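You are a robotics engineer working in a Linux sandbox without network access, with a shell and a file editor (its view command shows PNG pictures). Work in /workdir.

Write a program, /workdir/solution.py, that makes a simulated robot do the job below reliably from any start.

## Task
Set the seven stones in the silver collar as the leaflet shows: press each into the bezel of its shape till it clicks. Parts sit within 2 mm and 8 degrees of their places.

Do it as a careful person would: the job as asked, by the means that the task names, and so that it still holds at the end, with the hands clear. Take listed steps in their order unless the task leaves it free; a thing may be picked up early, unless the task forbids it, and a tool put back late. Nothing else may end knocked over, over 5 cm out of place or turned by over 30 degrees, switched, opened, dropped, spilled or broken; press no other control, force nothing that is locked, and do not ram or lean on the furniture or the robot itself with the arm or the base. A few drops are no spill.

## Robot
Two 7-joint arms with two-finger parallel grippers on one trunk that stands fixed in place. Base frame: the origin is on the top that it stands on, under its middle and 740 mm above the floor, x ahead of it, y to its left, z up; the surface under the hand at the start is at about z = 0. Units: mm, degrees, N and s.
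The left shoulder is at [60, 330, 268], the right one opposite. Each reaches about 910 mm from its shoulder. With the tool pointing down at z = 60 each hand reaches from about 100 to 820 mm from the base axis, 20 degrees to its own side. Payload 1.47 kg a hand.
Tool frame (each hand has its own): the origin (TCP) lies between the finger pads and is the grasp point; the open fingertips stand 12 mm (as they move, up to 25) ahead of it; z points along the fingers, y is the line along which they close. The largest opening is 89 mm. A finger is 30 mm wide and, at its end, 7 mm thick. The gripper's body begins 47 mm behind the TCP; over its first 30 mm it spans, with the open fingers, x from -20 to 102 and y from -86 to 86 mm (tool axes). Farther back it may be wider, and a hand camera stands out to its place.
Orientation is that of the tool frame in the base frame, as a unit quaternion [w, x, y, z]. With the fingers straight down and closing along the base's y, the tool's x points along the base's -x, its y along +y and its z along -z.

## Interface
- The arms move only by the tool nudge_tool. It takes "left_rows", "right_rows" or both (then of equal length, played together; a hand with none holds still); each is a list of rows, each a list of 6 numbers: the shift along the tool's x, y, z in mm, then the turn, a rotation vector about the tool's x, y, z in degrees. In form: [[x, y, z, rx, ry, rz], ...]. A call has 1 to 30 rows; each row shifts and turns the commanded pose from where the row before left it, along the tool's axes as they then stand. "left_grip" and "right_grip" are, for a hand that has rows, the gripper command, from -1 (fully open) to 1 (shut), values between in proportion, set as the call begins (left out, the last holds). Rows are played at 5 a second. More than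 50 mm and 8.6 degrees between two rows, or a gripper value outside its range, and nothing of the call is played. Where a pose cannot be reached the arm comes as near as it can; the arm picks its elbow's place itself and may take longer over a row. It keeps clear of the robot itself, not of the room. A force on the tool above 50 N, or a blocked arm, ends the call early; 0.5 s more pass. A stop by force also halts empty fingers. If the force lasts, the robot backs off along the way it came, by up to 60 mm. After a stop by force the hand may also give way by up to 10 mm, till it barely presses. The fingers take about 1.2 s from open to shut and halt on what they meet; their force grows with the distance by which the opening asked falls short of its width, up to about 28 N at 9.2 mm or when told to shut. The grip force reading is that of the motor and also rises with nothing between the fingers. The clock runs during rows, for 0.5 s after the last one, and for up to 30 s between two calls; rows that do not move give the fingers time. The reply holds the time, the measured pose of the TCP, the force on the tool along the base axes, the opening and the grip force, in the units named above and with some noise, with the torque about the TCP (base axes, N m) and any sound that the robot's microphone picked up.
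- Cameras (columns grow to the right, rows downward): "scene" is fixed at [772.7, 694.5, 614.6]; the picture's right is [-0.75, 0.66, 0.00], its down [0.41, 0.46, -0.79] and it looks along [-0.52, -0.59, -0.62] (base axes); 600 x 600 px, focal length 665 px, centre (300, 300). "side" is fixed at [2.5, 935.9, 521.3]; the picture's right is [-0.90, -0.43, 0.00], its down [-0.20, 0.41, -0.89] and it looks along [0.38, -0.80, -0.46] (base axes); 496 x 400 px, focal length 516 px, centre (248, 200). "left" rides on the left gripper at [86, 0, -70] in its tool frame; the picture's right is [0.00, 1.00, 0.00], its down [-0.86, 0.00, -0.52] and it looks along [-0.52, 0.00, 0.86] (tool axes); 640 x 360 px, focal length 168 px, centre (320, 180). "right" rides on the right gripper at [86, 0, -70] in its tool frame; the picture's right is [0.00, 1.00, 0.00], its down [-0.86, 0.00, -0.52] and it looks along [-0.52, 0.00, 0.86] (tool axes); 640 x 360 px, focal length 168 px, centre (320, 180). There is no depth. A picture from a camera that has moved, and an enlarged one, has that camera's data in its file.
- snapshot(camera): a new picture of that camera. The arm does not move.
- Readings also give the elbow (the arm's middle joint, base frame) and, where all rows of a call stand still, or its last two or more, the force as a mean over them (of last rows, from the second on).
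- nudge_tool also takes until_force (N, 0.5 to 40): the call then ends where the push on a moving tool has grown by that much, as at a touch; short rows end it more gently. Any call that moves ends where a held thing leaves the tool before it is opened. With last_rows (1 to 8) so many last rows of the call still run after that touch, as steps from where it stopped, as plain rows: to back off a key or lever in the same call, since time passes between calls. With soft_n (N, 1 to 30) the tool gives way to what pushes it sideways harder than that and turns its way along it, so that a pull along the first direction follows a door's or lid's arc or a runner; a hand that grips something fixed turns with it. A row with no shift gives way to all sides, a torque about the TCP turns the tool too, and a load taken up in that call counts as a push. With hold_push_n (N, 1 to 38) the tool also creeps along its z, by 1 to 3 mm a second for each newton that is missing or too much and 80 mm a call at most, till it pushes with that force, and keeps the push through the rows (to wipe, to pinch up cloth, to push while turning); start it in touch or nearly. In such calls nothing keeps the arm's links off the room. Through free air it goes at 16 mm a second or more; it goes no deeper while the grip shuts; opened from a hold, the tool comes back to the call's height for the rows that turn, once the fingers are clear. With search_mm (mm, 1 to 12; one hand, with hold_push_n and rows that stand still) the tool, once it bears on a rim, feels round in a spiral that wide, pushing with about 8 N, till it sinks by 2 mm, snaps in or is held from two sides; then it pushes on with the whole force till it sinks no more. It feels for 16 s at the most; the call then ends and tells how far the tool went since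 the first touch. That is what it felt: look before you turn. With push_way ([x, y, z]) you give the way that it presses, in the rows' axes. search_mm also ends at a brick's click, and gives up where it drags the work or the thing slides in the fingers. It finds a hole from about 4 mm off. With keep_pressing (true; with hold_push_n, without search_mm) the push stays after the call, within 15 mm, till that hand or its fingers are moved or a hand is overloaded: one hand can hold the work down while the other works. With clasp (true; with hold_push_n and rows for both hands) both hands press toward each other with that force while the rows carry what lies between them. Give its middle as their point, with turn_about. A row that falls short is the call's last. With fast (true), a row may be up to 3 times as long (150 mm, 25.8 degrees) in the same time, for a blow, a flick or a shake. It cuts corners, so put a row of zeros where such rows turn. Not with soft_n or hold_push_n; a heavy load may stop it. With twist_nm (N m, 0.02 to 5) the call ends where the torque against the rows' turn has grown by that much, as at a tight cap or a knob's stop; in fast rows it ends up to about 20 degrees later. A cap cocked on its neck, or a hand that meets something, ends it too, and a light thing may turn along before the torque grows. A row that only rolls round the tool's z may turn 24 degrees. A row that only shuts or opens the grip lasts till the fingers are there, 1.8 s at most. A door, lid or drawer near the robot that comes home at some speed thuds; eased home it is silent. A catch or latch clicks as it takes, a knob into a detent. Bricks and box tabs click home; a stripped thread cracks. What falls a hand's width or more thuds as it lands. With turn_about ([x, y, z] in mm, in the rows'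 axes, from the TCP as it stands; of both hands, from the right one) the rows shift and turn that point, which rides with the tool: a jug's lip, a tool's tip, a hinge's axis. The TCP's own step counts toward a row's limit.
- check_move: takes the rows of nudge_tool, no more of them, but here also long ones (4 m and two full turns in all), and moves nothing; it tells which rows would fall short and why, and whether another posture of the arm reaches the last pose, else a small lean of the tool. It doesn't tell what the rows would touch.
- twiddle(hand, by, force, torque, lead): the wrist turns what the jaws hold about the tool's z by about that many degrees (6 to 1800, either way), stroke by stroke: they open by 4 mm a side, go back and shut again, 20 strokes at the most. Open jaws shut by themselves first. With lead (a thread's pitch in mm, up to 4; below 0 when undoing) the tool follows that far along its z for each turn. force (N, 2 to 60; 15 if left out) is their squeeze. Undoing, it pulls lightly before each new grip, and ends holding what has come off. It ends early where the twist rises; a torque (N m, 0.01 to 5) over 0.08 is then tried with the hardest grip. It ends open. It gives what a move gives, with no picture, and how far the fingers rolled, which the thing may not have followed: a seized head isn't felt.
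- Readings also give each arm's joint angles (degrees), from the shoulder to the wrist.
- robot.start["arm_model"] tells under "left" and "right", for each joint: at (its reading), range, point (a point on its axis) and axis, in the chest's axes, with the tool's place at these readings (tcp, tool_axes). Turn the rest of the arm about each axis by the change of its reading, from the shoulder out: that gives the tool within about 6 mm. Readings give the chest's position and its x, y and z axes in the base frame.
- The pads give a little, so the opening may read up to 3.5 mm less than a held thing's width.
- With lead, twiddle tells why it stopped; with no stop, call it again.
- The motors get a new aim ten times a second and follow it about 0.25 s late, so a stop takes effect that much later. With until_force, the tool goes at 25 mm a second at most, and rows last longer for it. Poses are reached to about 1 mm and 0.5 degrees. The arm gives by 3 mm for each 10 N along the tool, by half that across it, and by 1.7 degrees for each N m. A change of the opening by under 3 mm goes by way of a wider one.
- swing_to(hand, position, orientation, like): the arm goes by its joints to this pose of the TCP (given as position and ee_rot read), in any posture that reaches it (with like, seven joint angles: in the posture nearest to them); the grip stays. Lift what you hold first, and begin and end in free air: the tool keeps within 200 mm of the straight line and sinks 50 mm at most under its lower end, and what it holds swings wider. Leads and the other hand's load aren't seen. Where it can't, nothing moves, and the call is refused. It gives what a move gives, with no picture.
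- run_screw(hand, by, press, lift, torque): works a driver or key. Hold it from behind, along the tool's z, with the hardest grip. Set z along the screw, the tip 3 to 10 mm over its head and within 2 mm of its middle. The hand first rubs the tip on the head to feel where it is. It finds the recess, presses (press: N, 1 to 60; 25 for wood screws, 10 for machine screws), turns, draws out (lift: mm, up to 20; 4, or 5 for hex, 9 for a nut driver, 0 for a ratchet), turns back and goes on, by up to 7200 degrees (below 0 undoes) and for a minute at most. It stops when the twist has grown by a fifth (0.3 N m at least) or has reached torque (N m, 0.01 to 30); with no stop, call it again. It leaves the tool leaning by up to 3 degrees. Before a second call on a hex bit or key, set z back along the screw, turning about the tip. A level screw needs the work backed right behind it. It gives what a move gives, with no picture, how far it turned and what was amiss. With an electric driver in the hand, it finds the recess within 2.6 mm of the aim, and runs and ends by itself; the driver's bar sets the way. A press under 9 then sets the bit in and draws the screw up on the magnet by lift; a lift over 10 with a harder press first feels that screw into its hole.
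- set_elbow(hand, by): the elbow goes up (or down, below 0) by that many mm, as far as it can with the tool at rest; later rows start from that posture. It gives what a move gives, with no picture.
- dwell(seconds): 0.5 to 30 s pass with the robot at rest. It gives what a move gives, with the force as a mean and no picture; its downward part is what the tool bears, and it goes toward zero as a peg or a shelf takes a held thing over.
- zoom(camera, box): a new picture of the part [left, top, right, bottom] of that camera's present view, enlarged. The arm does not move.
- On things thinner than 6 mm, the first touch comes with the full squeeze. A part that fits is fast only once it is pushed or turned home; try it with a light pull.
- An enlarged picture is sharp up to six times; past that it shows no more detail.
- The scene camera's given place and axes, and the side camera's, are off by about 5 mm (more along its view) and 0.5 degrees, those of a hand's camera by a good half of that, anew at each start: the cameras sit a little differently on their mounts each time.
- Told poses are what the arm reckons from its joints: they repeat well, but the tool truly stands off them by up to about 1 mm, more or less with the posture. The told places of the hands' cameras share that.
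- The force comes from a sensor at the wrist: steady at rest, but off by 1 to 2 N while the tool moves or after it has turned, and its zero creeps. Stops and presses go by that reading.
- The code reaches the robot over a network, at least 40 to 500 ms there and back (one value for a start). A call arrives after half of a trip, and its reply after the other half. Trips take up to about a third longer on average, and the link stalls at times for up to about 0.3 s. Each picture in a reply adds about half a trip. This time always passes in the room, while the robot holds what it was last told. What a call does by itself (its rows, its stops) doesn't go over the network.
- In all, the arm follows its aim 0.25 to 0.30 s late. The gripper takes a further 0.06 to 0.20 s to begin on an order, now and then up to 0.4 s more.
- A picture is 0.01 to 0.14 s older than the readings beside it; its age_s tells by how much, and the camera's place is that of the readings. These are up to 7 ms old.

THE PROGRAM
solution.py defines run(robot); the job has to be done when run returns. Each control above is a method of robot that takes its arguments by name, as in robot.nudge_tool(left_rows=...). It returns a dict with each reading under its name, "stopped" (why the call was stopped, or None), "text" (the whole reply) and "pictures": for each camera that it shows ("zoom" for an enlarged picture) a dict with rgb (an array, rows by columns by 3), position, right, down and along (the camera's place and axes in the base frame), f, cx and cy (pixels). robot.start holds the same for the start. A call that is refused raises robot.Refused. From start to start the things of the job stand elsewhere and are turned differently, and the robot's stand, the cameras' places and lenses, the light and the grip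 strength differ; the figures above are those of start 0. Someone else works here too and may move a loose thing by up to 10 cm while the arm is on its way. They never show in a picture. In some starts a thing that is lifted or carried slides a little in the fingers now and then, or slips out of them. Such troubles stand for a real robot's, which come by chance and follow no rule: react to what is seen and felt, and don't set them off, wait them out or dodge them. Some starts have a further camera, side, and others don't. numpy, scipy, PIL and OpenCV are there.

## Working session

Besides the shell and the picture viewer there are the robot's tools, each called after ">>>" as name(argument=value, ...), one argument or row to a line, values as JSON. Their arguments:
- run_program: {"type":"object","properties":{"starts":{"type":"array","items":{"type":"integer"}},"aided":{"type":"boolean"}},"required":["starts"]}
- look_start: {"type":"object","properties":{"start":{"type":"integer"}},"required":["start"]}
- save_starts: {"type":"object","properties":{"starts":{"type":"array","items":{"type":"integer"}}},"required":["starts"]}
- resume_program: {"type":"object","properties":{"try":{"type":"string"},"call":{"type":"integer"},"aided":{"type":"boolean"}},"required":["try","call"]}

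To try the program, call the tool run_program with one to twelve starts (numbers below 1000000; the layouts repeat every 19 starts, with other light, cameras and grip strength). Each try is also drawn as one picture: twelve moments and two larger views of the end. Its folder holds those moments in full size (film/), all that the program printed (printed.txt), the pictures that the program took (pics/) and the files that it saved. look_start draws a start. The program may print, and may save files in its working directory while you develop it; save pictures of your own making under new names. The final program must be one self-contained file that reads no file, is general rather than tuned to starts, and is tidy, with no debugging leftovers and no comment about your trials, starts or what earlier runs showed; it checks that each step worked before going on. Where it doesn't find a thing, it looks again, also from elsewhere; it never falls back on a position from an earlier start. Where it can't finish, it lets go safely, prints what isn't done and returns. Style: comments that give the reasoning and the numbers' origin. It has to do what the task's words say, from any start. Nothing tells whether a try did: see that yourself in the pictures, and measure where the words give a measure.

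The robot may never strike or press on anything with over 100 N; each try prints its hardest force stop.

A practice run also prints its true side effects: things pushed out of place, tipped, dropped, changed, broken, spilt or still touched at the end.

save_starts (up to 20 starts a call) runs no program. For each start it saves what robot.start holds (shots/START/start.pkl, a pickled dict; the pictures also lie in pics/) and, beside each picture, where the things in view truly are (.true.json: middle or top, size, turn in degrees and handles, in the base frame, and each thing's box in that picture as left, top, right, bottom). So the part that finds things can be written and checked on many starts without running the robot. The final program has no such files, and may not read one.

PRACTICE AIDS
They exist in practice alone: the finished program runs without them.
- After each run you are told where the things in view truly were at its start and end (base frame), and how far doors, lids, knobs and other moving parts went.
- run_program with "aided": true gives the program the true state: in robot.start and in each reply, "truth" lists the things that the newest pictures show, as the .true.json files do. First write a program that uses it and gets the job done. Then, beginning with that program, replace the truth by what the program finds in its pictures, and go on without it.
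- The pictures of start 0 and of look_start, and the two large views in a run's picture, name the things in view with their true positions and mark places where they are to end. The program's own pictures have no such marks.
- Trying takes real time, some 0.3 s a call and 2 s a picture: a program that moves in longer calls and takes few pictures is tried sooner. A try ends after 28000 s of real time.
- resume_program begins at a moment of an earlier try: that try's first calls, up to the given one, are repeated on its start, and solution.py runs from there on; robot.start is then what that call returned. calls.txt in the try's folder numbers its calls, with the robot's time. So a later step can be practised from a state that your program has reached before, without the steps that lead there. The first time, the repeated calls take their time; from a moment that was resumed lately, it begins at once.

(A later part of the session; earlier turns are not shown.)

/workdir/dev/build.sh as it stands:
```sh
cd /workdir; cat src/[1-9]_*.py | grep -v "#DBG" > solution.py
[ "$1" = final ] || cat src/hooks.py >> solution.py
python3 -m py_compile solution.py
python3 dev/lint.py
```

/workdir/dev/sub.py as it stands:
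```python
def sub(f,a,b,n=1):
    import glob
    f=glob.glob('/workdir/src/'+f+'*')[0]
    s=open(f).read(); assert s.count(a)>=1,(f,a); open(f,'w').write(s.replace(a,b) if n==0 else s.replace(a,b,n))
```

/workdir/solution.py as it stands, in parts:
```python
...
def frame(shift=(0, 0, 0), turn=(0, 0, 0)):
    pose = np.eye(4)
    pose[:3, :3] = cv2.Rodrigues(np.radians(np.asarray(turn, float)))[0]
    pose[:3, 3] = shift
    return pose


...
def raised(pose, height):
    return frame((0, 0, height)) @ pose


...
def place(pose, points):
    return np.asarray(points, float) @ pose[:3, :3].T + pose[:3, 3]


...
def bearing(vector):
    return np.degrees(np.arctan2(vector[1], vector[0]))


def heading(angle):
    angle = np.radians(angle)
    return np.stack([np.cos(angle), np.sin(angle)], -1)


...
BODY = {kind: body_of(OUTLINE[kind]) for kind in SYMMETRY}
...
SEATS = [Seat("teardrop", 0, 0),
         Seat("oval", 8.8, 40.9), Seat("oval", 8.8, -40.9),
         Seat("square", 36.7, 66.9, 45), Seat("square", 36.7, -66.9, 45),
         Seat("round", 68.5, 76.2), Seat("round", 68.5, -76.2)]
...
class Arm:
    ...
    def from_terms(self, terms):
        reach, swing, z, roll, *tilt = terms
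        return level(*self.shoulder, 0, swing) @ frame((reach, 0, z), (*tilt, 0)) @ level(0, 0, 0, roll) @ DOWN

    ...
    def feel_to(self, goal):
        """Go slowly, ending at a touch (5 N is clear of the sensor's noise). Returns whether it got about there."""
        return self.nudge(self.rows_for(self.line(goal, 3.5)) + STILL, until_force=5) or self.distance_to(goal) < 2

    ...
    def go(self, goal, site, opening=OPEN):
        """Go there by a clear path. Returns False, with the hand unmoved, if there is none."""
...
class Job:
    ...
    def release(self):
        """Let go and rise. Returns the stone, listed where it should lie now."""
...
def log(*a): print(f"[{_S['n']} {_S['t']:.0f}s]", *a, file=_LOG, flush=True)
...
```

```bash
cd /workdir/dev; python3 - <<'E'
from sub import sub
sub('3','''        self.filled, self.stones = [], []
''','''        self.filled, self.stones = [], []
        self.ever_seen = []     # a stone that was only hidden keeps its count of tries
''')
sub('3','''            same = [stone for stone in fresh + self.stones if stone.kind == kind and norm(stone.middle - middle) < 17]
''','''            same = [stone for stone in fresh + self.stones + self.ever_seen
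                    if stone.kind == kind and norm(stone.middle - middle) < 17]
''')
sub('3','''        unseen = [stone for stone in self.stones if stone not in fresh]
''','''        self.ever_seen += [stone for stone in fresh if stone not in self.ever_seen]
        unseen = [stone for stone in self.stones if stone not in fresh]
''')
E
cat > stress.py <<'E'

_ins = Job.insert; _done = set(); _rng = []
def _stress(self, seat):
    site, arm = self.site, self.arm; n = len(site.filled)
    if n in _done: return _ins(self, seat)
    _done.add(n)
    if not _rng: _rng.append(np.random.default_rng(int(abs(arm.mount[0, 3]) * 1e4)))
    rng = _rng[0]
    for _ in range(40):
        mode = rng.choice(['edge', 'collar', 'stone'], p=[.5, .3, .2])
        if mode == 'edge':
            side = rng.integers(3); e = rng.uniform(0, 5)
            p = place(site.board, [(-52 - e, rng.uniform(-120, 120), 0), (rng.uniform(-45, 150), 131 + e, 0), (rng.uniform(-45, 150), -131 - e, 0)][side]); p[2] = 24 + rng.uniform(0, 8)
        elif mode == 'collar':
            p = place(site.collar @ SEATS[rng.integers(7)].pose, [*rng.normal(0, 13, 2), 0]); p[2] = 40
        elif site.stones:
            p = site.stones[rng.integers(len(site.stones))].middle + np.r_[rng.uniform(8, 15) * heading(rng.uniform(0, 360)), 16]
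        else: continue
        goal = arm.from_terms([norm(p[:2] - arm.shoulder), bearing(p[:2] - arm.shoulder), 100, rng.uniform(-90, 90), 0, 0])
        b = place(goal @ arm.grasp.hold, BODY[seat.kind]); goal = frame(p - np.r_[b.mean(0)[:2], b[:, 2].min()]) @ goal
        if norm(p[:2] - arm.shoulder) > 250 and arm.go(raised(goal, 20), site):
            arm.feel_to(goal); log('FLIP', mode, p); self.release(); return
    return _ins(self, seat)
Job.insert = _stress
_print = print
def print(*a, **k):
    if k or not str(a[0]).startswith('Trying'): _print(*a, **k)
E
cd ..; bash dev/build.sh; cat dev/stress.py >> solution.py
```

```text
(no output)
```

>>> run_program(
  starts=[3002,3003,3004,3005,3006,3007,3008,3000],
  aided=true,
)

```text
start 3002: the program ran to its end; ended at 4405 s after 3914 calls; force stops 0; side effects: none; picture: runs/047_start3002/film.png
truly, at the start (base frame, mm): teardrop stone middle [461.0, -115.0, 11.0], turned 149.0 degrees; oval stone middle [455.0, 466.0, 6.0], turned -167.0 degrees; oval stone middle [369.0, -165.0, 10.0], turned 110.0 degrees; square stone middle [169.0, 432.0, 9.0], turned 1.0 degrees; square stone middle [223.0, 44.0, 6.0], turned -77.0 degrees; round stone middle [209.0, 198.0, 6.0], turned -171.0 degrees; round stone middle [186.0, 150.0, 6.0], turned 50.0 degrees; beige stone mat middle [412.0, -100.0, 3.0], turned -111.0 degrees; silver collar middle [363.0, 170.0, 25.0], turned -90.0 degrees; leaflet middle [597.0, 224.0, 133.0], turned -86.0 degrees
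truly, at the end (base frame, mm): teardrop stone middle [297.0, 175.0, 31.0], turned -92.0 degrees; oval stone middle [313.0, 215.0, 31.0], turned -93.0 degrees; oval stone middle [309.0, 133.0, 31.0], turned 87.0 degrees; square stone middle [342.0, 240.0, 31.0], turned -3.0 degrees; square stone middle [386.0, 149.0, 33.0], turned -67.0 degrees; round stone middle [374.0, 248.0, 31.0], turned 54.0 degrees; round stone middle [340.0, 111.0, 33.0], turned 43.0 degrees; beige stone mat middle [254.0, 431.0, 3.0], turned -66.0 degrees
Not done: the next round stone could not be set. Not set: round.

start 3003: the program ran to its end; ended at 1088 s after 868 calls; force stops 0; side effects: none; picture: runs/047_start3003/film.png
truly, at the start (base frame, mm): teardrop stone middle [237.0, -420.0, 6.0], turned -162.0 degrees; oval stone middle [343.0, 257.0, 6.0], turned -119.0 degrees; oval stone middle [403.0, -244.0, 6.0], turned 134.0 degrees; square stone middle [115.0, 240.0, 6.0], turned 159.0 degrees; square stone middle [56.0, -173.0, 6.0], turned 52.0 degrees; round stone middle [233.0, 219.0, 11.0], turned -56.0 degrees; round stone middle [315.0, 176.0, 9.0], turned 34.0 degrees; leaflet middle [494.0, 77.0, 133.0], turned -85.0 degrees; silver collar middle [263.0, -30.0, 25.0], turned -90.0 degrees; beige stone mat middle [240.0, -265.0, 3.0], turned -90.0 degrees; beige stone mat middle [240.0, 205.0, 3.0], turned -90.0 degrees
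truly, at the end (base frame, mm): teardrop stone middle [196.0, -31.0, 31.0], turned -89.0 degrees; oval stone middle [209.0, 10.0, 31.0], turned -89.0 degrees; oval stone middle [210.0, -72.0, 31.0], turned 90.0 degrees; square stone middle [238.0, -98.0, 31.0], turned -180.0 degrees; square stone middle [237.0, 36.0, 31.0], turned -179.0 degrees; round stone middle [269.0, 45.0, 31.0], turned -85.0 degrees; round stone middle [269.0, -107.0, 31.0], turned -9.0 degrees
All seven stones are set.

start 3004: the program ran to its end; ended at 1229 s after 982 calls; force stops 0; side effects: none; picture: runs/047_start3004/film.png
truly, at the start (base frame, mm): teardrop stone middle [201.0, -63.0, 11.0], turned -12.0 degrees; oval stone middle [104.0, 192.0, 6.0], turned -17.0 degrees; oval stone middle [285.0, -149.0, 10.0], turned 52.0 degrees; square stone middle [153.0, 237.0, 6.0], turned -55.0 degrees; square stone middle [265.0, -96.0, 10.0], turned 33.0 degrees; round stone middle [157.0, 329.0, 6.0], turned 81.0 degrees; round stone middle [189.0, 169.0, 6.0], turned 112.0 degrees; leaflet middle [580.0, 189.0, 133.0], turned -90.0 degrees; silver collar middle [313.0, 120.0, 25.0], turned -90.0 degrees; beige stone mat middle [290.0, 355.0, 3.0], turned -90.0 degrees; beige stone mat middle [193.0, -120.0, 3.0], turned -58.0 degrees
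truly, at the end (base frame, mm): teardrop stone middle [246.0, 121.0, 31.0], turned -90.0 degrees; oval stone middle [259.0, 162.0, 31.0], turned 94.0 degrees; oval stone middle [260.0, 80.0, 31.0], turned -90.0 degrees; square stone middle [288.0, 54.0, 31.0], turned -89.0 degrees; square stone middle [287.0, 188.0, 31.0], turned -179.0 degrees; round stone middle [319.0, 198.0, 31.0], turned 101.0 degrees; round stone middle [320.0, 45.0, 31.0], turned 172.0 degrees; beige stone mat middle [290.0, 355.0, 3.0], turned -90.0 degrees
All seven stones are set.

start 3005: the program ran to its end; ended at 1160 s after 798 calls; force stops 1, the hardest at 50 N; side effects: none; picture: runs/047_start3005/film.png
truly, at the start (base frame, mm): teardrop stone middle [485.0, -258.0, 6.0], turned 9.0 degrees; oval stone middle [331.0, 117.0, 9.0], turned -66.0 degrees; oval stone middle [225.0, -130.0, 6.0], turned 91.0 degrees; square stone middle [381.0, 316.0, 6.0], turned 53.0 degrees; square stone middle [196.0, -195.0, 6.0], turned 118.0 degrees; round stone middle [131.0, 133.0, 6.0], turned -39.0 degrees; round stone middle [215.0, 283.0, 6.0], turned 165.0 degrees; silver collar middle [363.0, -30.0, 25.0], turned -90.0 degrees; leaflet middle [610.0, 16.0, 133.0], turned -95.0 degrees; beige stone mat middle [338.0, 195.0, 3.0], turned -92.0 degrees; beige stone mat middle [340.0, -265.0, 3.0], turned -90.0 degrees
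truly, at the end (base frame, mm): teardrop stone middle [297.0, -30.0, 31.0], turned -90.0 degrees; oval stone middle [311.0, 11.0, 31.0], turned 90.0 degrees; oval stone middle [311.0, -71.0, 31.0], turned 90.0 degrees; square stone middle [339.0, 37.0, 31.0], turned -90.0 degrees; square stone middle [338.0, -97.0, 31.0], turned -180.0 degrees; round stone middle [370.0, -106.0, 31.0], turned -35.0 degrees; round stone middle [371.0, 46.0, 31.0], turned 64.0 degrees
All seven stones are set.

start 3006: the program ran to its end; ended at 1192 s after 956 calls; force stops 0; side effects: none; picture: runs/047_start3006/film.png
truly, at the start (base frame, mm): teardrop stone middle [129.0, -139.0, 6.0], turned -151.0 degrees; oval stone middle [149.0, -76.0, 6.0], turned -108.0 degrees; oval stone middle [229.0, -102.0, 6.0], turned -157.0 degrees; square stone middle [372.0, 130.0, 6.0], turned 34.0 degrees; square stone middle [481.0, -319.0, 6.0], turned -151.0 degrees; round stone middle [427.0, 175.0, 6.0], turned 128.0 degrees; round stone middle [219.0, 291.0, 11.0], turned -91.0 degrees; leaflet middle [629.0, -44.0, 133.0], turned -89.0 degrees; silver collar middle [363.0, -30.0, 25.0], turned -90.0 degrees; beige stone mat middle [340.0, -265.0, 3.0], turned -90.0 degrees; beige stone mat middle [260.0, 244.0, 3.0], turned -98.0 degrees; green stock tub middle [681.0, 370.0, 35.0], turned -90.0 degrees; pink stock tub middle [662.0, 438.0, 35.0], turned -90.0 degrees
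truly, at the end (base frame, mm): teardrop stone middle [297.0, -29.0, 31.0], turned -90.0 degrees; oval stone middle [310.0, -70.0, 31.0], turned 89.0 degrees; oval stone middle [310.0, 12.0, 31.0], turned -91.0 degrees; square stone middle [338.0, 38.0, 31.0], turned 0.0 degrees; square stone middle [338.0, -96.0, 31.0], turned 90.0 degrees; round stone middle [370.0, 47.0, 31.0], turned -34.0 degrees; round stone middle [370.0, -106.0, 31.0], turned -101.0 degrees
All seven stones are set.

start 3007: the program ran to its end; ended at 2190 s after 1233 calls; force stops 0; side effects: none; picture: runs/047_start3007/film.png
truly, at the start (base frame, mm): teardrop stone middle [166.0, -27.0, 6.0], turned -24.0 degrees; oval stone middle [490.0, 323.0, 11.0], turned 104.0 degrees; oval stone middle [461.0, -137.0, 6.0], turned -130.0 degrees; square stone middle [150.0, 217.0, 6.0], turned 100.0 degrees; square stone middle [337.0, -127.0, 11.0], turned -33.0 degrees; round stone middle [372.0, 447.0, 6.0], turned -143.0 degrees; round stone middle [361.0, 315.0, 9.0], turned 130.0 degrees; beige stone mat middle [336.0, -173.0, 3.0], turned -87.0 degrees; silver collar middle [363.0, 70.0, 25.0], turned -90.0 degrees; leaflet middle [630.0, -36.0, 133.0], turned -89.0 degrees; beige stone mat middle [446.0, 310.0, 3.0], turned -119.0 degrees
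truly, at the end (base frame, mm): teardrop stone middle [295.0, 72.0, 31.0], turned -90.0 degrees; oval stone middle [307.0, 31.0, 31.0], turned -92.0 degrees; oval stone middle [309.0, 113.0, 31.0], turned -91.0 degrees; square stone middle [334.0, 4.0, 31.0], turned 88.0 degrees; square stone middle [319.0, 89.0, 30.0], turned 81.0 degrees; round stone middle [372.0, 447.0, 6.0], turned -143.0 degrees; round stone middle [361.0, 315.0, 9.0], turned 130.0 degrees
Not done: the next square stone could not be set. Not set: square, round, round.

start 3008: the program ran to its end; ended at 1217 s after 891 calls; force stops 0; side effects: none; picture: runs/047_start3008/film.png
truly, at the start (base frame, mm): teardrop stone middle [316.0, -231.0, 11.0], turned 132.0 degrees; oval stone middle [169.0, 54.0, 6.0], turned 155.0 degrees; oval stone middle [139.0, -146.0, 6.0], turned -40.0 degrees; square stone middle [453.0, 218.0, 6.0], turned -53.0 degrees; square stone middle [412.0, -350.0, 6.0], turned 17.0 degrees; round stone middle [202.0, 133.0, 6.0], turned 13.0 degrees; round stone middle [446.0, 271.0, 6.0], turned 93.0 degrees; leaflet middle [612.0, 54.0, 133.0], turned -84.0 degrees; beige stone mat middle [359.0, -206.0, 3.0], turned -93.0 degrees; silver collar middle [363.0, 20.0, 25.0], turned -90.0 degrees; beige stone mat middle [340.0, 255.0, 3.0], turned -90.0 degrees
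truly, at the end (base frame, mm): teardrop stone middle [297.0, 19.0, 31.0], turned -89.0 degrees; oval stone middle [310.0, 60.0, 31.0], turned -89.0 degrees; oval stone middle [311.0, -21.0, 31.0], turned 91.0 degrees; square stone middle [339.0, -47.0, 31.0], turned 0.0 degrees; square stone middle [338.0, 87.0, 31.0], turned -180.0 degrees; round stone middle [371.0, -56.0, 31.0], turned 32.0 degrees; round stone middle [369.0, 97.0, 31.0], turned 79.0 degrees
All seven stones are set.

start 3000: the program ran to its end; ended at 1551 s after 1384 calls; force stops 0; side effects: none; picture: runs/047_start3000/film.png
truly, at the start (base frame, mm): teardrop stone middle [190.0, 146.0, 6.0], turned -20.0 degrees; oval stone middle [729.0, -83.0, 6.0], turned 177.0 degrees; oval stone middle [346.0, 204.0, 6.0], turned -16.0 degrees; square stone middle [467.0, 131.0, 6.0], turned -64.0 degrees; square stone middle [227.0, -122.0, 9.0], turned 57.0 degrees; round stone middle [727.0, 168.0, 6.0], turned 173.0 degrees; round stone middle [800.0, -13.0, 11.0], turned -88.0 degrees; beige stone mat middle [291.0, -44.0, 3.0], turned -170.0 degrees; silver collar middle [520.0, -13.0, 25.0], turned 180.0 degrees; leaflet middle [614.0, -243.0, 133.0], turned -175.0 degrees
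truly, at the end (base frame, mm): teardrop stone middle [523.0, 54.0, 31.0], turned 178.0 degrees; oval stone middle [563.0, 39.0, 31.0], turned -1.0 degrees; oval stone middle [482.0, 41.0, 31.0], turned -1.0 degrees; square stone middle [589.0, 11.0, 31.0], turned 0.0 degrees; square stone middle [455.0, 13.0, 31.0], turned 89.0 degrees; round stone middle [598.0, -21.0, 31.0], turned -49.0 degrees; round stone middle [445.0, -18.0, 31.0], turned -74.0 degrees; leaflet middle [614.0, -243.0, 133.0], turned -175.0 degrees
All seven stones are set.
```

```bash
cd /workdir; ls; ls runs* tries* 2>/dev/null | tail -20; wc -l src/*; cat dev/sp dev/lg dev/build.sh
```

```text
__pycache__
dev
pics
runs
shots
solution.py
src
src_bak26
src_bak38
start0
038_start2020
038_start2021
038_start2022
039_start2016
040_start2016
041_start1
041_start2016
042_start2016
043_start2016
044_start2016
045_start2021
046_start2016
047_start3000
047_start3002
047_start3003
047_start3004
047_start3005
047_start3006
047_start3007
047_start3008
  200 src/1_model.py
  362 src/2_vision.py
  489 src/3_arm.py
  228 src/4_grasp.py
  380 src/5_job.py
  102 src/hooks.py
 1761 total
#!/bin/bash
grep -E "STONE|PLAN lay|PLAN set.*hold|PLAN tip|PLAN push|\] SET |SETBACK in adv|FLIP|CRASH" /workdir/runs/$(printf %03d $1)_start$2/log.txt | sed -E 's/ +/ /g; s/array//g; s/cpu.*//; s/hold \[[^]]*\]//; s/SETBACK in advance the/!!/; s/np.float64//g; s/\.[0-9]*( |\]|,)/\1/g; s/[()'"'"']//g; s/ [0-9]+s\]/]/; s/truetilt/T/; s/tooltilt/tt/; s/ +,/,/g; s/ +/ /g; s/-0\b/0/g; s/err \[ ?0 0 0 ?\] //; s/STONE //' | cut -c1-130
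#!/bin/bash
# lg run start [from to] : brief log, or full between call numbers
f=$(printf "/workdir/runs/%03d_start$2/log.txt" $1)
if [ -z "$3" ]; then grep -v '   \. \|  edges\| match \|] stones\|SETBACK in advance' $f | sed 's/array//g; s/np.float64//g; s/  */ /g' | cut -c1-${W:-190}
else awk -v a=$3 -v b=$4 '{n=substr($1,2)+0} n>=a && n<=b' $f | grep -v '  edges' | sed "s/array//g; s/np.float64//g; s/  */ /g; s/'//g; s/_grip//; s/ nudge//; s/stopped: stopped in row [0-9]* ([a-z ]*)://; s/; the commanded pose is now the measured one//; s/the [a-z]* tool went since the first touch*/went/; s/, or is held from two sides//" | cut -c1-${W:-260}; fi
cd /workdir; cat src/[1-9]_*.py | grep -v "#DBG" > solution.py
[ "$1" = final ] || cat src/hooks.py >> solution.py
python3 -m py_compile solution.py
python3 dev/lint.py
```

```bash
cd /workdir; cat src/1_model.py src/5_job.py
```

```text
"""Set the seven stones in the silver collar, in the leaflet's order.

Both hands look over the table from above and calibrate their cameras on the
collar. Then each stone is measured from close by, gripped high on its wall,
lined up with its bezel by sight, put into it and pressed home with the shut
fingertips till it has clicked. A stone that cannot be gripped that way where it
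lies, or that lies overturned, is first brought onto its base on the flat disc
in the middle of the board; one that is hemmed in is pushed into the open.
Units: mm, degrees, N. A pose is a 4 x 4 matrix.
"""
from contextlib import suppress
from dataclasses import dataclass, replace
from functools import lru_cache
from itertools import islice, product

import cv2
import numpy as np
from numpy.linalg import inv, norm
from scipy.ndimage import gaussian_filter1d, map_coordinates
from scipy.spatial.transform import Rotation


class Setback(Exception):
    """A step did not work out; the job looks again and tries anew."""


# ---------------------------------------------------------------- geometry

def frame(shift=(0, 0, 0), turn=(0, 0, 0)):
    pose = np.eye(4)
    pose[:3, :3] = cv2.Rodrigues(np.radians(np.asarray(turn, float)))[0]
    pose[:3, 3] = shift
    return pose


def level(x, y, z, yaw):
    return frame((x, y, z), (0, 0, yaw))


def raised(pose, height):
    return frame((0, 0, height)) @ pose


def withdrawn(tool, height):
    """A tool's pose, drawn back along its fingers till it is that much higher."""
    return tool @ frame((0, 0, height / tool[2, 2]))


def place(pose, points):
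    return np.asarray(points, float) @ pose[:3, :3].T + pose[:3, 3]


def step_between(a, b):
    """The shift and turn that lead from pose a to pose b, in a's axes."""
    step = inv(a) @ b
    return np.r_[step[:3, 3], Rotation.from_matrix(step[:3, :3]).as_rotvec(degrees=True)]


def turn_onto(a, b):
    """The shortest turn that takes direction a to direction b."""
    axis = np.cross(a, b)
    return axis / max(norm(axis), 1e-9) * np.degrees(np.arctan2(norm(axis), np.dot(a, b)))


def bearing(vector):
    return np.degrees(np.arctan2(vector[1], vector[0]))


def heading(angle):
    angle = np.radians(angle)
    return np.stack([np.cos(angle), np.sin(angle)], -1)


def wrap(angle, period=360):
    return (angle + period / 2) % period - period / 2


def tilt_of(pose):
    return np.degrees(np.arccos(np.clip(pose[2, 2], -1, 1)))


def at_height(outline, z):
    return np.c_[outline, np.full(len(outline), float(z))]


def lattice(*axes):
    return np.stack(np.meshgrid(*axes, indexing="ij"), -1).reshape(-1, len(axes)).astype(float)


def solve(misfit, x, spread, rounds=5):
    """Gauss-Newton with Cauchy weights; spread is how far each unknown may stray from 0."""
    prior = np.diag(1 / np.square(spread, dtype=float))
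    for _ in range(rounds):
        r = misfit(x)
        slope = np.stack([(misfit(x + d) - r) / 1e-3 for d in 1e-3 * np.eye(len(x))], 1)
        weighted = slope.T / (1 + r * r)
        x = x - np.linalg.solve(weighted @ slope + prior, weighted @ r + prior @ x)
    return x


# ---------------------------------------------------------------- the parts
# All sizes are the parts' own, measured in close pictures and by touch.

NORMALS = heading(np.arange(3.75, 360, 7.5))
WALL, TOP = 8.5, 12.6       # a stone is an upright wall with a low dome on it
MIDDLE = np.array([0, 0, 6.0])
RIM, RIM_WIDTH = 3.5, 1.8   # a bezel's height, and how much wider it is than its stone
SYMMETRY = {"teardrop": 360, "oval": 180, "square": 90, "round": 15}


def outline_of(kind):
    """For each of NORMALS, the stone's outermost point that way."""
    if kind == "round":
        return 9 * NORMALS
    if kind == "oval":
        return NORMALS * [14 ** 2, 10 ** 2] / norm(NORMALS * [14, 10], axis=1)[:, None]
    if kind == "square":    # 20.7 wide, with rounded corners
        return 7.5 * np.sign(NORMALS) + 2.85 * NORMALS
    belly, point = 13.5 * NORMALS, 3 * NORMALS - [20.5, 0]
    return np.where(((point - belly) * NORMALS).sum(1, keepdims=True) > 0, point, belly)


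def body_of(outline):
    dome = [at_height(outline * c, WALL + (TOP - WALL) * s) for c, s in heading(np.arange(0, 90, 20))]
    return np.vstack([at_height(outline, 0)] + dome)


OUTLINE = {kind: outline_of(kind) for kind in SYMMETRY}
BODY = {kind: body_of(OUTLINE[kind]) for kind in SYMMETRY}


class Seat:
    """A bezel: the pose of its stone and its own outer wall, in the collar's frame."""

    def __init__(self, kind, x, y, yaw=0):
        self.kind, self.pose = kind, level(x, y, 0, yaw)
        outer = OUTLINE[kind] + RIM_WIDTH * NORMALS
        self.wall = place(self.pose, np.vstack([at_height(outer, 0), at_height(outer, RIM)]))
        self.stone = place(self.pose, BODY[kind])


# The collar's frame lies on the floor of the teardrop's bezel, with x toward the
# neck opening. The seats are listed in the order of the leaflet's steps.
SEATS = [Seat("teardrop", 0, 0),
         Seat("oval", 8.8, 40.9), Seat("oval", 8.8, -40.9),
         Seat("square", 36.7, 66.9, 45), Seat("square", 36.7, -66.9, 45),
         Seat("round", 68.5, 76.2), Seat("round", 68.5, -76.2)]
FLOOR, BOARD_TOP, DISC_TOP, MAT_TOP = 24.0, 21.6, 27.2, 5.0     # heights over the table
BOARD = lattice([-52, 186], [-131, 131])
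PLATE = NORMALS * [89, 95.5] + [58, 0]
DISC_MIDDLE, DISC_RADIUS = np.array([88.0, 0]), 60
PINS = [3.5 * NORMALS + [-1.5, side * 77] for side in (1, -1)]

# The leaflet's frame lies in the middle of its foot, with x toward its back.
LEAFLET_HALF, LEAFLET_DEPTH, LEAFLET_TOP, LEAFLET_RUN = 210, 193, 265, 153
LEAFLET = np.array([(x, y, z) for y in (-LEAFLET_HALF, LEAFLET_HALF)
                    for x, z in ((0, 0), (LEAFLET_DEPTH, 0), (LEAFLET_RUN, LEAFLET_TOP))], float)

# ---------------------------------------------------------------- the hand

OPEN, RELEASE = 88.9, 5             # the widest opening, and by how much the fingers open to let go
DOWN = frame(turn=(180, 0, 0))      # fingers down, camera toward +x
# The gripper's body and its camera, in the tool's frame.
HOUSING = np.vstack([lattice([-38, 0, 38], [-30, 0, 30], [-150, -100, -55]),
                     lattice([-20, 20], [-60, 60], [-150, -100, -55]),
                     lattice([65, 88, 110], [-24, 0, 24], [-110, -85, -60])])


def tip_length(opening):
    """How far the fingertips stand ahead of the TCP: they swing on links 55 long."""
    return np.sqrt(55 ** 2 - (opening / 2 - 9) ** 2) - 29.7


@lru_cache(None)
def finger_points(shut, opened, margin=0):
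    """Points on all that the two fingers sweep between two openings, in the tool's frame."""
    tip, wide = tip_length(shut), 15 + margin
    # A finger is 30 wide with rounded corners, 7 thick at its end and thicker from 18 up.
    edge = [(x, 0) for x in np.linspace(4 - wide, wide - 4, 9)]
    edge += [(side * (wide - cut), up) for side in (1, -1) for cut, up in ((1.2, 1.2), (0, 4), (0, 10))]
    end = [(x, y, tip - up) for x, up in edge for y in np.linspace(shut / 2, opened / 2 + 7 + margin, 5)]
    root = [(x, opened / 2 + out + margin, tip - up)
            for x in (-wide, 0, wide) for out, up in ((14, 18), (25, 38), (42, 68))]
    one = np.array(end + root)
    return np.vstack([one, one * [1, -1, 1]])


def hand_points(*openings):
    return np.vstack([finger_points(opening, opening) for opening in openings] + [HOUSING])


def finger_blocks(opening):
    """Convex blocks that cover the fingers in the hand's own picture."""
    tip, half = tip_length(opening), opening / 2
    blocks = [lattice([-16, 16], [half - 1.2, half + 8], [-50, tip + .5]),
              lattice([-16, 16], [half, half + 15], [-50, tip - 14]),
              lattice([-18, 18], [half, half + 45], [-50, tip - 34])]
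    return [block * [1, side, 1] for block in blocks for side in (1, -1)]


# ---------------------------------------------------------------- the job

PUSH = 7    # N: a stone clicks at about 4; much more makes the collar creep


class Job:
    def __init__(self, robot):
        self.link = Link(robot)
        self.arms = [Arm(self.link, "left"), Arm(self.link, "right")]
        self.arm = self.arms[0]     # one works at a time, the other rests
        self.site = None

    def fly(self, pose):
        if self.site is None or not self.arm.go(pose, self.site):
            self.arm.soar(pose)

    def use(self, arm):
        if arm is not self.arm:
            self.fly(self.arm.aloft())
            self.arm = arm
        if abs(arm.joints[2]) > 70:     # the upper arm winds up on long swings, and then runs into its stops
            self.fly(arm.aloft())
            with suppress(Setback):
                arm.untwist()

    # Finding things

    def outlooks(self):
        """Pictures of the table from aloft: one from each hand, then more and more from other places."""
        views = []
        for terms in ((280, 0, 90), (380, -60, 0), (280, 0, 0), (500, -35, -60)):
            for arm in sorted(self.arms, key=lambda arm: arm is not self.arm):
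                with suppress(Setback):     # a picture serves from wherever the hand got to
                    self.use(arm)
                    self.fly(arm.aloft(*terms))
                views.append(arm.look(lattice([0, 850], [0, 1.6 * arm.shoulder[1]], [0])))
                arm.note_room(views[-1])
            yield views

    def set_up(self):
        for views in self.outlooks():
            collar = find_board(views)
            leaflet = None if collar is None else find_leaflet(views, collar)
            if leaflet is not None:
                self.site = self.site or Site(collar, leaflet, [arm.shoulder for arm in self.arms])
                self.site.collar, self.site.leaflet = collar, leaflet
                if all(self.calibrate(arm) for arm in self.arms[::-1]):
                    self.site.stones.clear()
                    self.site.note_stones(views)
                    return
        raise Setback("the collar and its leaflet were not found")

    def collar_views(self, rolls):
        arm, site = self.arm, self.site
        middle = place(site.collar, [35, 0, 0])[:2]
        for roll in np.array(rolls) * np.sign(arm.shoulder[1]):
            yaw = bearing(middle - arm.shoulder) + roll
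            if arm.go(level(*middle - 40 * heading(yaw), 115, yaw) @ DOWN, site):
                yield arm.look(place(site.collar, at_height(PLATE[PLATE[:, 0] < 95], 0)))

    def calibrate(self, arm):
        """Seen from all round, the bezels give both the collar's pose and the camera's true place."""
        self.use(arm)
        site = self.site
        views = list(self.collar_views([110, 35, -35, -110]))
        if len(views) < 2:
            return False
        for view in views:
            view.hidden |= view.cover(site.set_stones())

        def to_cameras(x):
            collar = site.collar @ level(x[0], x[1], 0, x[2])
            return [inv(frame(x[3:6], x[6:9])) @ view.from_base @ frame(slack[:3]) @ collar @ frame(turn=slack[3:])
                    for view, slack in zip(views, x[9:].reshape(-1, 6))]

        spread = [10, 10, 5, 4, 4, 4, .2, .2, .2] + [.1, .1, .1, .02, .02, .02] * len(views)
        walls = [seat.wall for seat in SEATS]
        x, share = fit_edges(views, walls, to_cameras, spread, (9, 7, 5, 3, 1.5, .8, .8), gold_edge)
        if share < .5:
            return False
        site.collar = site.collar @ level(x[0], x[1], 0, x[2])
        if not site.filled or norm((site.collar - site.board)[:2, 3]) > 8:      # else only the collar has crept
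            site.board = site.collar
        arm.mount = arm.mount @ frame(x[3:6], x[6:9])
        site.redraw()
        return True

    def choose(self, kind):
        """The most promising loose stone of a kind. If none is known, search from aloft, then on the board."""
        site = self.site
        searches = self.outlooks()
        while not any(stone.kind == kind for stone in site.stones):
            views = next(searches, None)
            if views is None:
                site.stones.append(Stone(kind, place(site.board, [*BOARD.mean(0), 6])))
            else:
                site.note_stones(views[-2:])
        return min((stone for stone in site.stones if stone.kind == kind),
                   key=lambda stone: (stone.tries // 2, -stone.weight))

    def viewpoints(self, middle):
        """Poses over a stone that have it in view, each with the camera's side and a cost."""
        arm = self.arm
        outward = bearing(middle[:2] - arm.shoulder)
        for back, roll in product((15, -25, 60, 110), range(-120, 121, 20)):
            way = heading(outward + roll)
            out = middle[:2] + back * way - arm.shoulder
            pose = arm.from_terms([norm(out), bearing(out), max(middle[2], 12) + 62 + .4 * abs(back),
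                                   wrap(outward + roll - bearing(out)), 0, arm.easy_lean(norm(out))])
            u, v = arm.lens.pixels(place(inv(pose @ arm.camera), middle)) - arm.lens.centre
            if abs(u) < 200 and -140 < v < 0 or abs(u) < 30 and 0 <= v < 90:   # above or between the fingers
                eye = (pose @ arm.camera)[:3, 3]
                blocked = sum(self.site.headroom(np.linspace(foot, eye, 60)[2:20]) < 0
                              for foot in middle + at_height(15 * NORMALS[::4], -3))
                yield pose, roll, abs(back - 15) + 40 * blocked

    def hover(self, stone, before=None):
        """Go to a viewpoint, about 80 degrees round from the one before. Returns the camera's side."""
        arm, site = self.arm, self.site
        now = arm.to_terms(arm.pose)[3]

        def cost(option):
            _, roll, own = option
            if before is None:      # each new try begins from another side
                return own + .2 * abs(roll - now) + .5 * abs(abs(roll) - (40 + 40 * stone.tries) % 120)
            return own + 2 * abs(abs(roll - before) - 80) + .2 * abs(roll)

        site.redraw(without=stone)
        for pose, roll, _ in sorted(self.viewpoints(stone.middle), key=cost):
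            if ((before is None or abs(roll - before) >= 40)
                    and arm.can_hold(pose, site, hand_points(OPEN, 30), 8) and arm.go(pose, site)):
                return roll
        raise Setback(f"the {arm.side} hand gets no view of the {stone.kind} stone")

    def close_up(self, stone):
        """A picture of a loose stone. The board's top is higher than one on the table, so it may hide a part."""
        view = self.arm.look(stone.middle + lattice([-20, 20], [-20, 20], [0]))
        if not self.site.on_board(stone.middle, 0):
            view.hidden |= view.cover([place(self.site.board, at_height(BOARD, BOARD_TOP - FLOOR))])
        return view

    def study(self, stone):
        """See what lies around the stone by now, then measure it from two sides."""
        arm, site = self.arm, self.site
        roll = self.hover(stone)
        site.note_stones([arm.look(stone.middle + lattice([-120, 120], [-120, 120], [0]))], stone.middle)
        if stone not in site.stones:
            raise Setback(f"the {stone.kind} stone is not where it was expected")
        views = [self.close_up(stone)]
        self.hover(stone, roll)
        views.append(self.close_up(stone))
        site.note_mats(views, stone)
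        site.redraw(without=stone)
        # Glare and mirroring can spoil a view, but a poor fit is taken only once other sides have been tried.
        pose = measure_stone(views, stone.kind, stone.middle, site, .5 if stone.tries < 2 else .35)
        if pose is None:
            raise Setback(f"the {stone.kind} stone's outline is unclear")
        stone.middle = place(pose, BODY[stone.kind]).mean(0)
        if stone.kind == "round":       # with the board's heading, it can be pinched right beside the board
            return pose @ level(0, 0, 0, bearing((inv(pose) @ site.board)[:, 0]))
        return pose

    # Handling a stone

    def pick(self, stone, grasp):
        arm, site = self.arm, self.site
        site.misses.append(grasp.tool)      # till the stone is up
        arm.nudge(STILL, grasp.opening)
        arm.must_go(withdrawn(grasp.tool, APPROACH), site, grasp.opening)
        pose = recheck_stone(self.close_up(stone), stone.kind, grasp.tool @ grasp.hold)
        if pose is None:
            raise Setback(f"the {stone.kind} stone no longer lies as it was measured")
        if not all(arm.feel_to(withdrawn(grasp.tool_for(pose), height)) for height in (5, 0)):
            raise Setback(f"the fingers met something beside the {stone.kind} stone")
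        arm.nudge(STILL, 0)
        hold = inv(arm.pose) @ pose
        hold[1, 3] = grasp.hold[1, 3]       # the fingers centre it
        arm.grasp = replace(grasp, tool=arm.pose, hold=hold)
        site.stones.remove(stone)
        arm.travel(arm.line(arm.grasp.lifted(), 12))
        site.misses.clear()
        if site.seat_under(stone.kind, pose):   # it may have popped as it came out
            self.link.count_anew()

    def line_up(self, seat):
        """The tool's pose for this seat. Stone and bezel are measured in the same
        picture, so that the arm's and the camera's errors cancel."""
        arm, site, grasp = self.arm, self.site, self.arm.grasp
        arm.must_go(sighting_pose(grasp.tool_for(site.collar @ seat.pose)), site)
        view = arm.look(np.vstack([place(site.collar @ seat.pose, at_height(32 * NORMALS, 0)),
                                   place(arm.pose @ grasp.hold, 1.4 * BODY[seat.kind])]))
        fingers = view.hidden
        if seat.kind == "square":       # its sides lie along the pads, within the margin of their mask
            view.hidden = np.zeros_like(fingers)
        # The pads set the heading of all but the teardrop, which they hold by its round belly.
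        held = recheck_stone(view, seat.kind, arm.pose @ grasp.hold, may_turn=seat.kind == "teardrop")
        if held is None or abs(arm.opening - grasp.width) > 1.5:
            raise Setback(f"the {seat.kind} stone sits badly in the fingers")
        grasp.hold = inv(arm.pose) @ held
        view.hidden = fingers | view.cover([place(held, BODY[seat.kind])] + site.set_stones())
        collar = recheck_collar(view, site.collar, seat)
        if collar is None:
            raise Setback("the bezels are not where they were")
        site.collar = collar
        return grasp.tool_for(collar @ seat.pose)

    def insert(self, seat):
        """Put the held stone into its bezel's mouth, let go, and press it home."""
        arm = self.arm
        for _ in range(3):
            goal = self.line_up(seat)
            arm.travel(arm.line(raised(goal, 20)) + [raised(goal, height) for height in (16, 12, 9)])
            arm.travel(arm.line(raised(goal, RIM + 1.5), 2))
            arm.press(PUSH)
            if arm.pose[2, 3] - goal[2, 3] > RIM / 2 and not self.link.clicked:
                arm.press(PUSH + 3, search_mm=3)    # only when needed, as it drags the collar about
            if arm.pose[2, 3] - goal[2, 3] < RIM - 1 or self.link.clicked:
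                pose = arm.pose @ arm.grasp.hold
                self.press_home(self.release(), pose, seat)
                return
            arm.rise(goal[2, 3] + 20)
        raise Setback(f"the {seat.kind} stone stays on its bezel's rim")

    def press_on(self, pose, force):
        """Press on the dome of a stone in a bezel with the shut fingertips."""
        arm = self.arm
        home = level(*pose[:2, 3], FLOOR + TOP + tip_length(0), bearing(arm.pose[:, 0])) @ DOWN
        arm.nudge(STILL, 0)
        arm.must_go(raised(home, 8), self.site, 0)
        arm.feel_to(home)       # a hard press that begins in free air overshoots
        arm.press(force)
        arm.rise()

    def press_home(self, stone, pose, seat):
        """Press till the stone has clicked and has stayed so with the hand lifted off."""
        link, site = self.link, self.site
        for force in (PUSH, 1.5 * PUSH, 2.5 * PUSH):
            self.press_on(pose, force)
            if link.clicked:
                break
        for other in site.filled:
            if link.pops and not link.clicked:      # it may have been another stone that popped
                self.press_on(site.collar @ other.pose, PUSH)
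        clicked = link.clicked
        link.count_anew()
        if not clicked:
            raise Setback(f"the {seat.kind} stone has not clicked")
        site.stones.remove(stone)
        site.filled.append(seat)
        site.redraw()

    def release(self):
        """Let go and rise. Returns the stone, listed where it should lie now."""
        arm, site, grasp = self.arm, self.site, self.arm.grasp
        middle = place(arm.pose @ grasp.hold, BODY[grasp.kind]).mean(0)
        middle[2] = site.heights[site.cells(middle)] + TOP / 2
        site.stones.append(Stone(grasp.kind, middle))
        arm.let_go()
        arm.rise()
        return site.stones[-1]

    def lay_down(self, goal):
        self.arm.must_go(raised(goal, 20), self.site)
        self.arm.feel_to(raised(goal, -.5))
        self.release()

    def push(self, stone, start, end):
        arm = self.arm
        self.site.misses.append(start)
        arm.nudge(STILL, 0)
        arm.must_go(withdrawn(start, APPROACH), self.site, 0)
        if not all(arm.feel_to(pose) for pose in (withdrawn(start, 5), start, end)):
            raise Setback(f"the {stone.kind} stone does not give way")
        stone.middle[:2] += (end - start)[:2, 3]
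        arm.rise()

    def recover(self):
        """After a setback, get the hand empty and clear: a stone goes on the disc, or else straight down."""
        arm, site = self.arm, self.site
        with suppress(Setback):
            if arm.holding:
                arm.rise()
                goal = spot_on_disc(replace(arm.grasp, tool=arm.pose), arm.joints, arm, site)
                if goal is not None:
                    self.lay_down(goal)
        with suppress(Setback):
            if arm.holding:
                arm.feel_to(raised(arm.pose, -site.headroom(place(arm.pose, arm.grasp.points()))))
        with suppress(Setback):
            if arm.grasp:
                self.release()
            arm.rise()

    # The whole

    def arm_for(self, stone):
        """The nearer arm (on the board, the one that is out); at every third try the other, if it gets there."""
        reach = {arm: norm(stone.middle[:2] - arm.shoulder) for arm in self.arms}
        lead = 400 * self.site.on_board(stone.middle, 0)
        first, other = sorted(self.arms, key=lambda arm: reach[arm] - lead * (arm is self.arm))
        return other if stone.tries % 3 == 2 and reach[first] > 130 and reach[other] < 800 else first

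    def advance(self, stone, due):
        """Take a stone a step further: into its bezel if it is due, or else onto its base or the disc."""
        site, kind = self.site, stone.kind
        try:
            self.use(self.arm_for(stone))
            pose = self.study(stone)
        finally:
            stone.tries += 1
        # A stone that lies down in a bezel is pressed once more; else it gets a better look
        # on the disc. But one that has clicked must stay: it would lift the collar with it.
        seat = site.seat_under(kind, pose) if due else None
        if seat and (self.link.clicked or stone.tries == 1 and pose[2, 3] < FLOOR + RIM / 2 and tilt_of(pose) < 8):
            self.press_home(stone, pose, seat)
        elif due and not seat and (plan := plan_setting(kind, pose, self.arm, site)):
            self.pick(stone, plan[0])
            self.insert(plan[1])
        elif stone.tries % 3 and (plan := plan_tipping(kind, pose, self.arm, site)):
            self.push(stone, *plan)
        elif plan := plan_laying(kind, pose, self.arm, site):
            self.pick(stone, plan[0])
            self.lay_down(plan[1] @ plan[0].hold @ inv(self.arm.grasp.hold))
        elif due and stone.tries > 3:       # by now both arms have had their turn
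            self.make_room(stone, pose)
        else:
            raise Setback(f"the {self.arm.side} hand finds no grip on the {kind} stone")

    def make_room(self, stone, pose):
        """Push a hemmed-in stone into the open; failing that, put a neighbour aside or push less far."""
        self.arm.nudge(STILL, 0)    # the robot checks a move with the fingers as they stand
        if plan := plan_pushing(stone.kind, pose, self.arm, self.site, 50):
            self.push(stone, *plan)
        elif neighbour := self.site.neighbour_of(stone):
            self.advance(neighbour, due=False)
        elif plan := plan_pushing(stone.kind, pose, self.arm, self.site, 25):
            self.push(stone, *plan)
        else:
            raise Setback(f"the {self.arm.side} hand cannot get at the {stone.kind} stone")

    def inspect(self):
        """Look at the finished collar; a seat counts as empty again if its stone shows from no side."""
        doubtful = list(self.site.filled)
        for view in self.collar_views([0, 60, -60]):
            for seat in list(doubtful):
                if view.stone_mask(seat.kind)[view.cover([place(self.site.collar, seat.stone)])].mean() > .5:
                    doubtful.remove(seat)
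            if not doubtful:
                return True
        self.site.filled = [seat for seat in self.site.filled if seat not in doubtful]
        return False

    def set_all(self):
        rounds = [0] * len(SEATS)
        while len(self.site.filled) < len(SEATS) or not self.inspect():
            kind = next(seat.kind for seat in SEATS if seat not in self.site.filled)
            rounds[len(self.site.filled)] += 1
            if max(rounds) > 45:
                raise Setback(f"the next {kind} stone could not be set")
            try:
                if rounds[len(self.site.filled)] % 12 == 0:     # something else may have been moved
                    self.set_up()
                self.advance(self.choose(kind), due=True)
            except Setback as setback:
                print(f"Trying again: {setback}.")
                self.recover()


def run(robot):
    job = Job(robot)
    try:
        job.set_up()
        job.set_all()
        print("All seven stones are set.")
    except Setback as setback:
        unset = [seat.kind for seat in SEATS if job.site is None or seat not in job.site.filled]
        print(f"Not done: {setback}. Not set: {', '.join(unset) or 'none'}.")
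        job.recover()
    with suppress(Setback):
        job.fly(job.arm.aloft())
```

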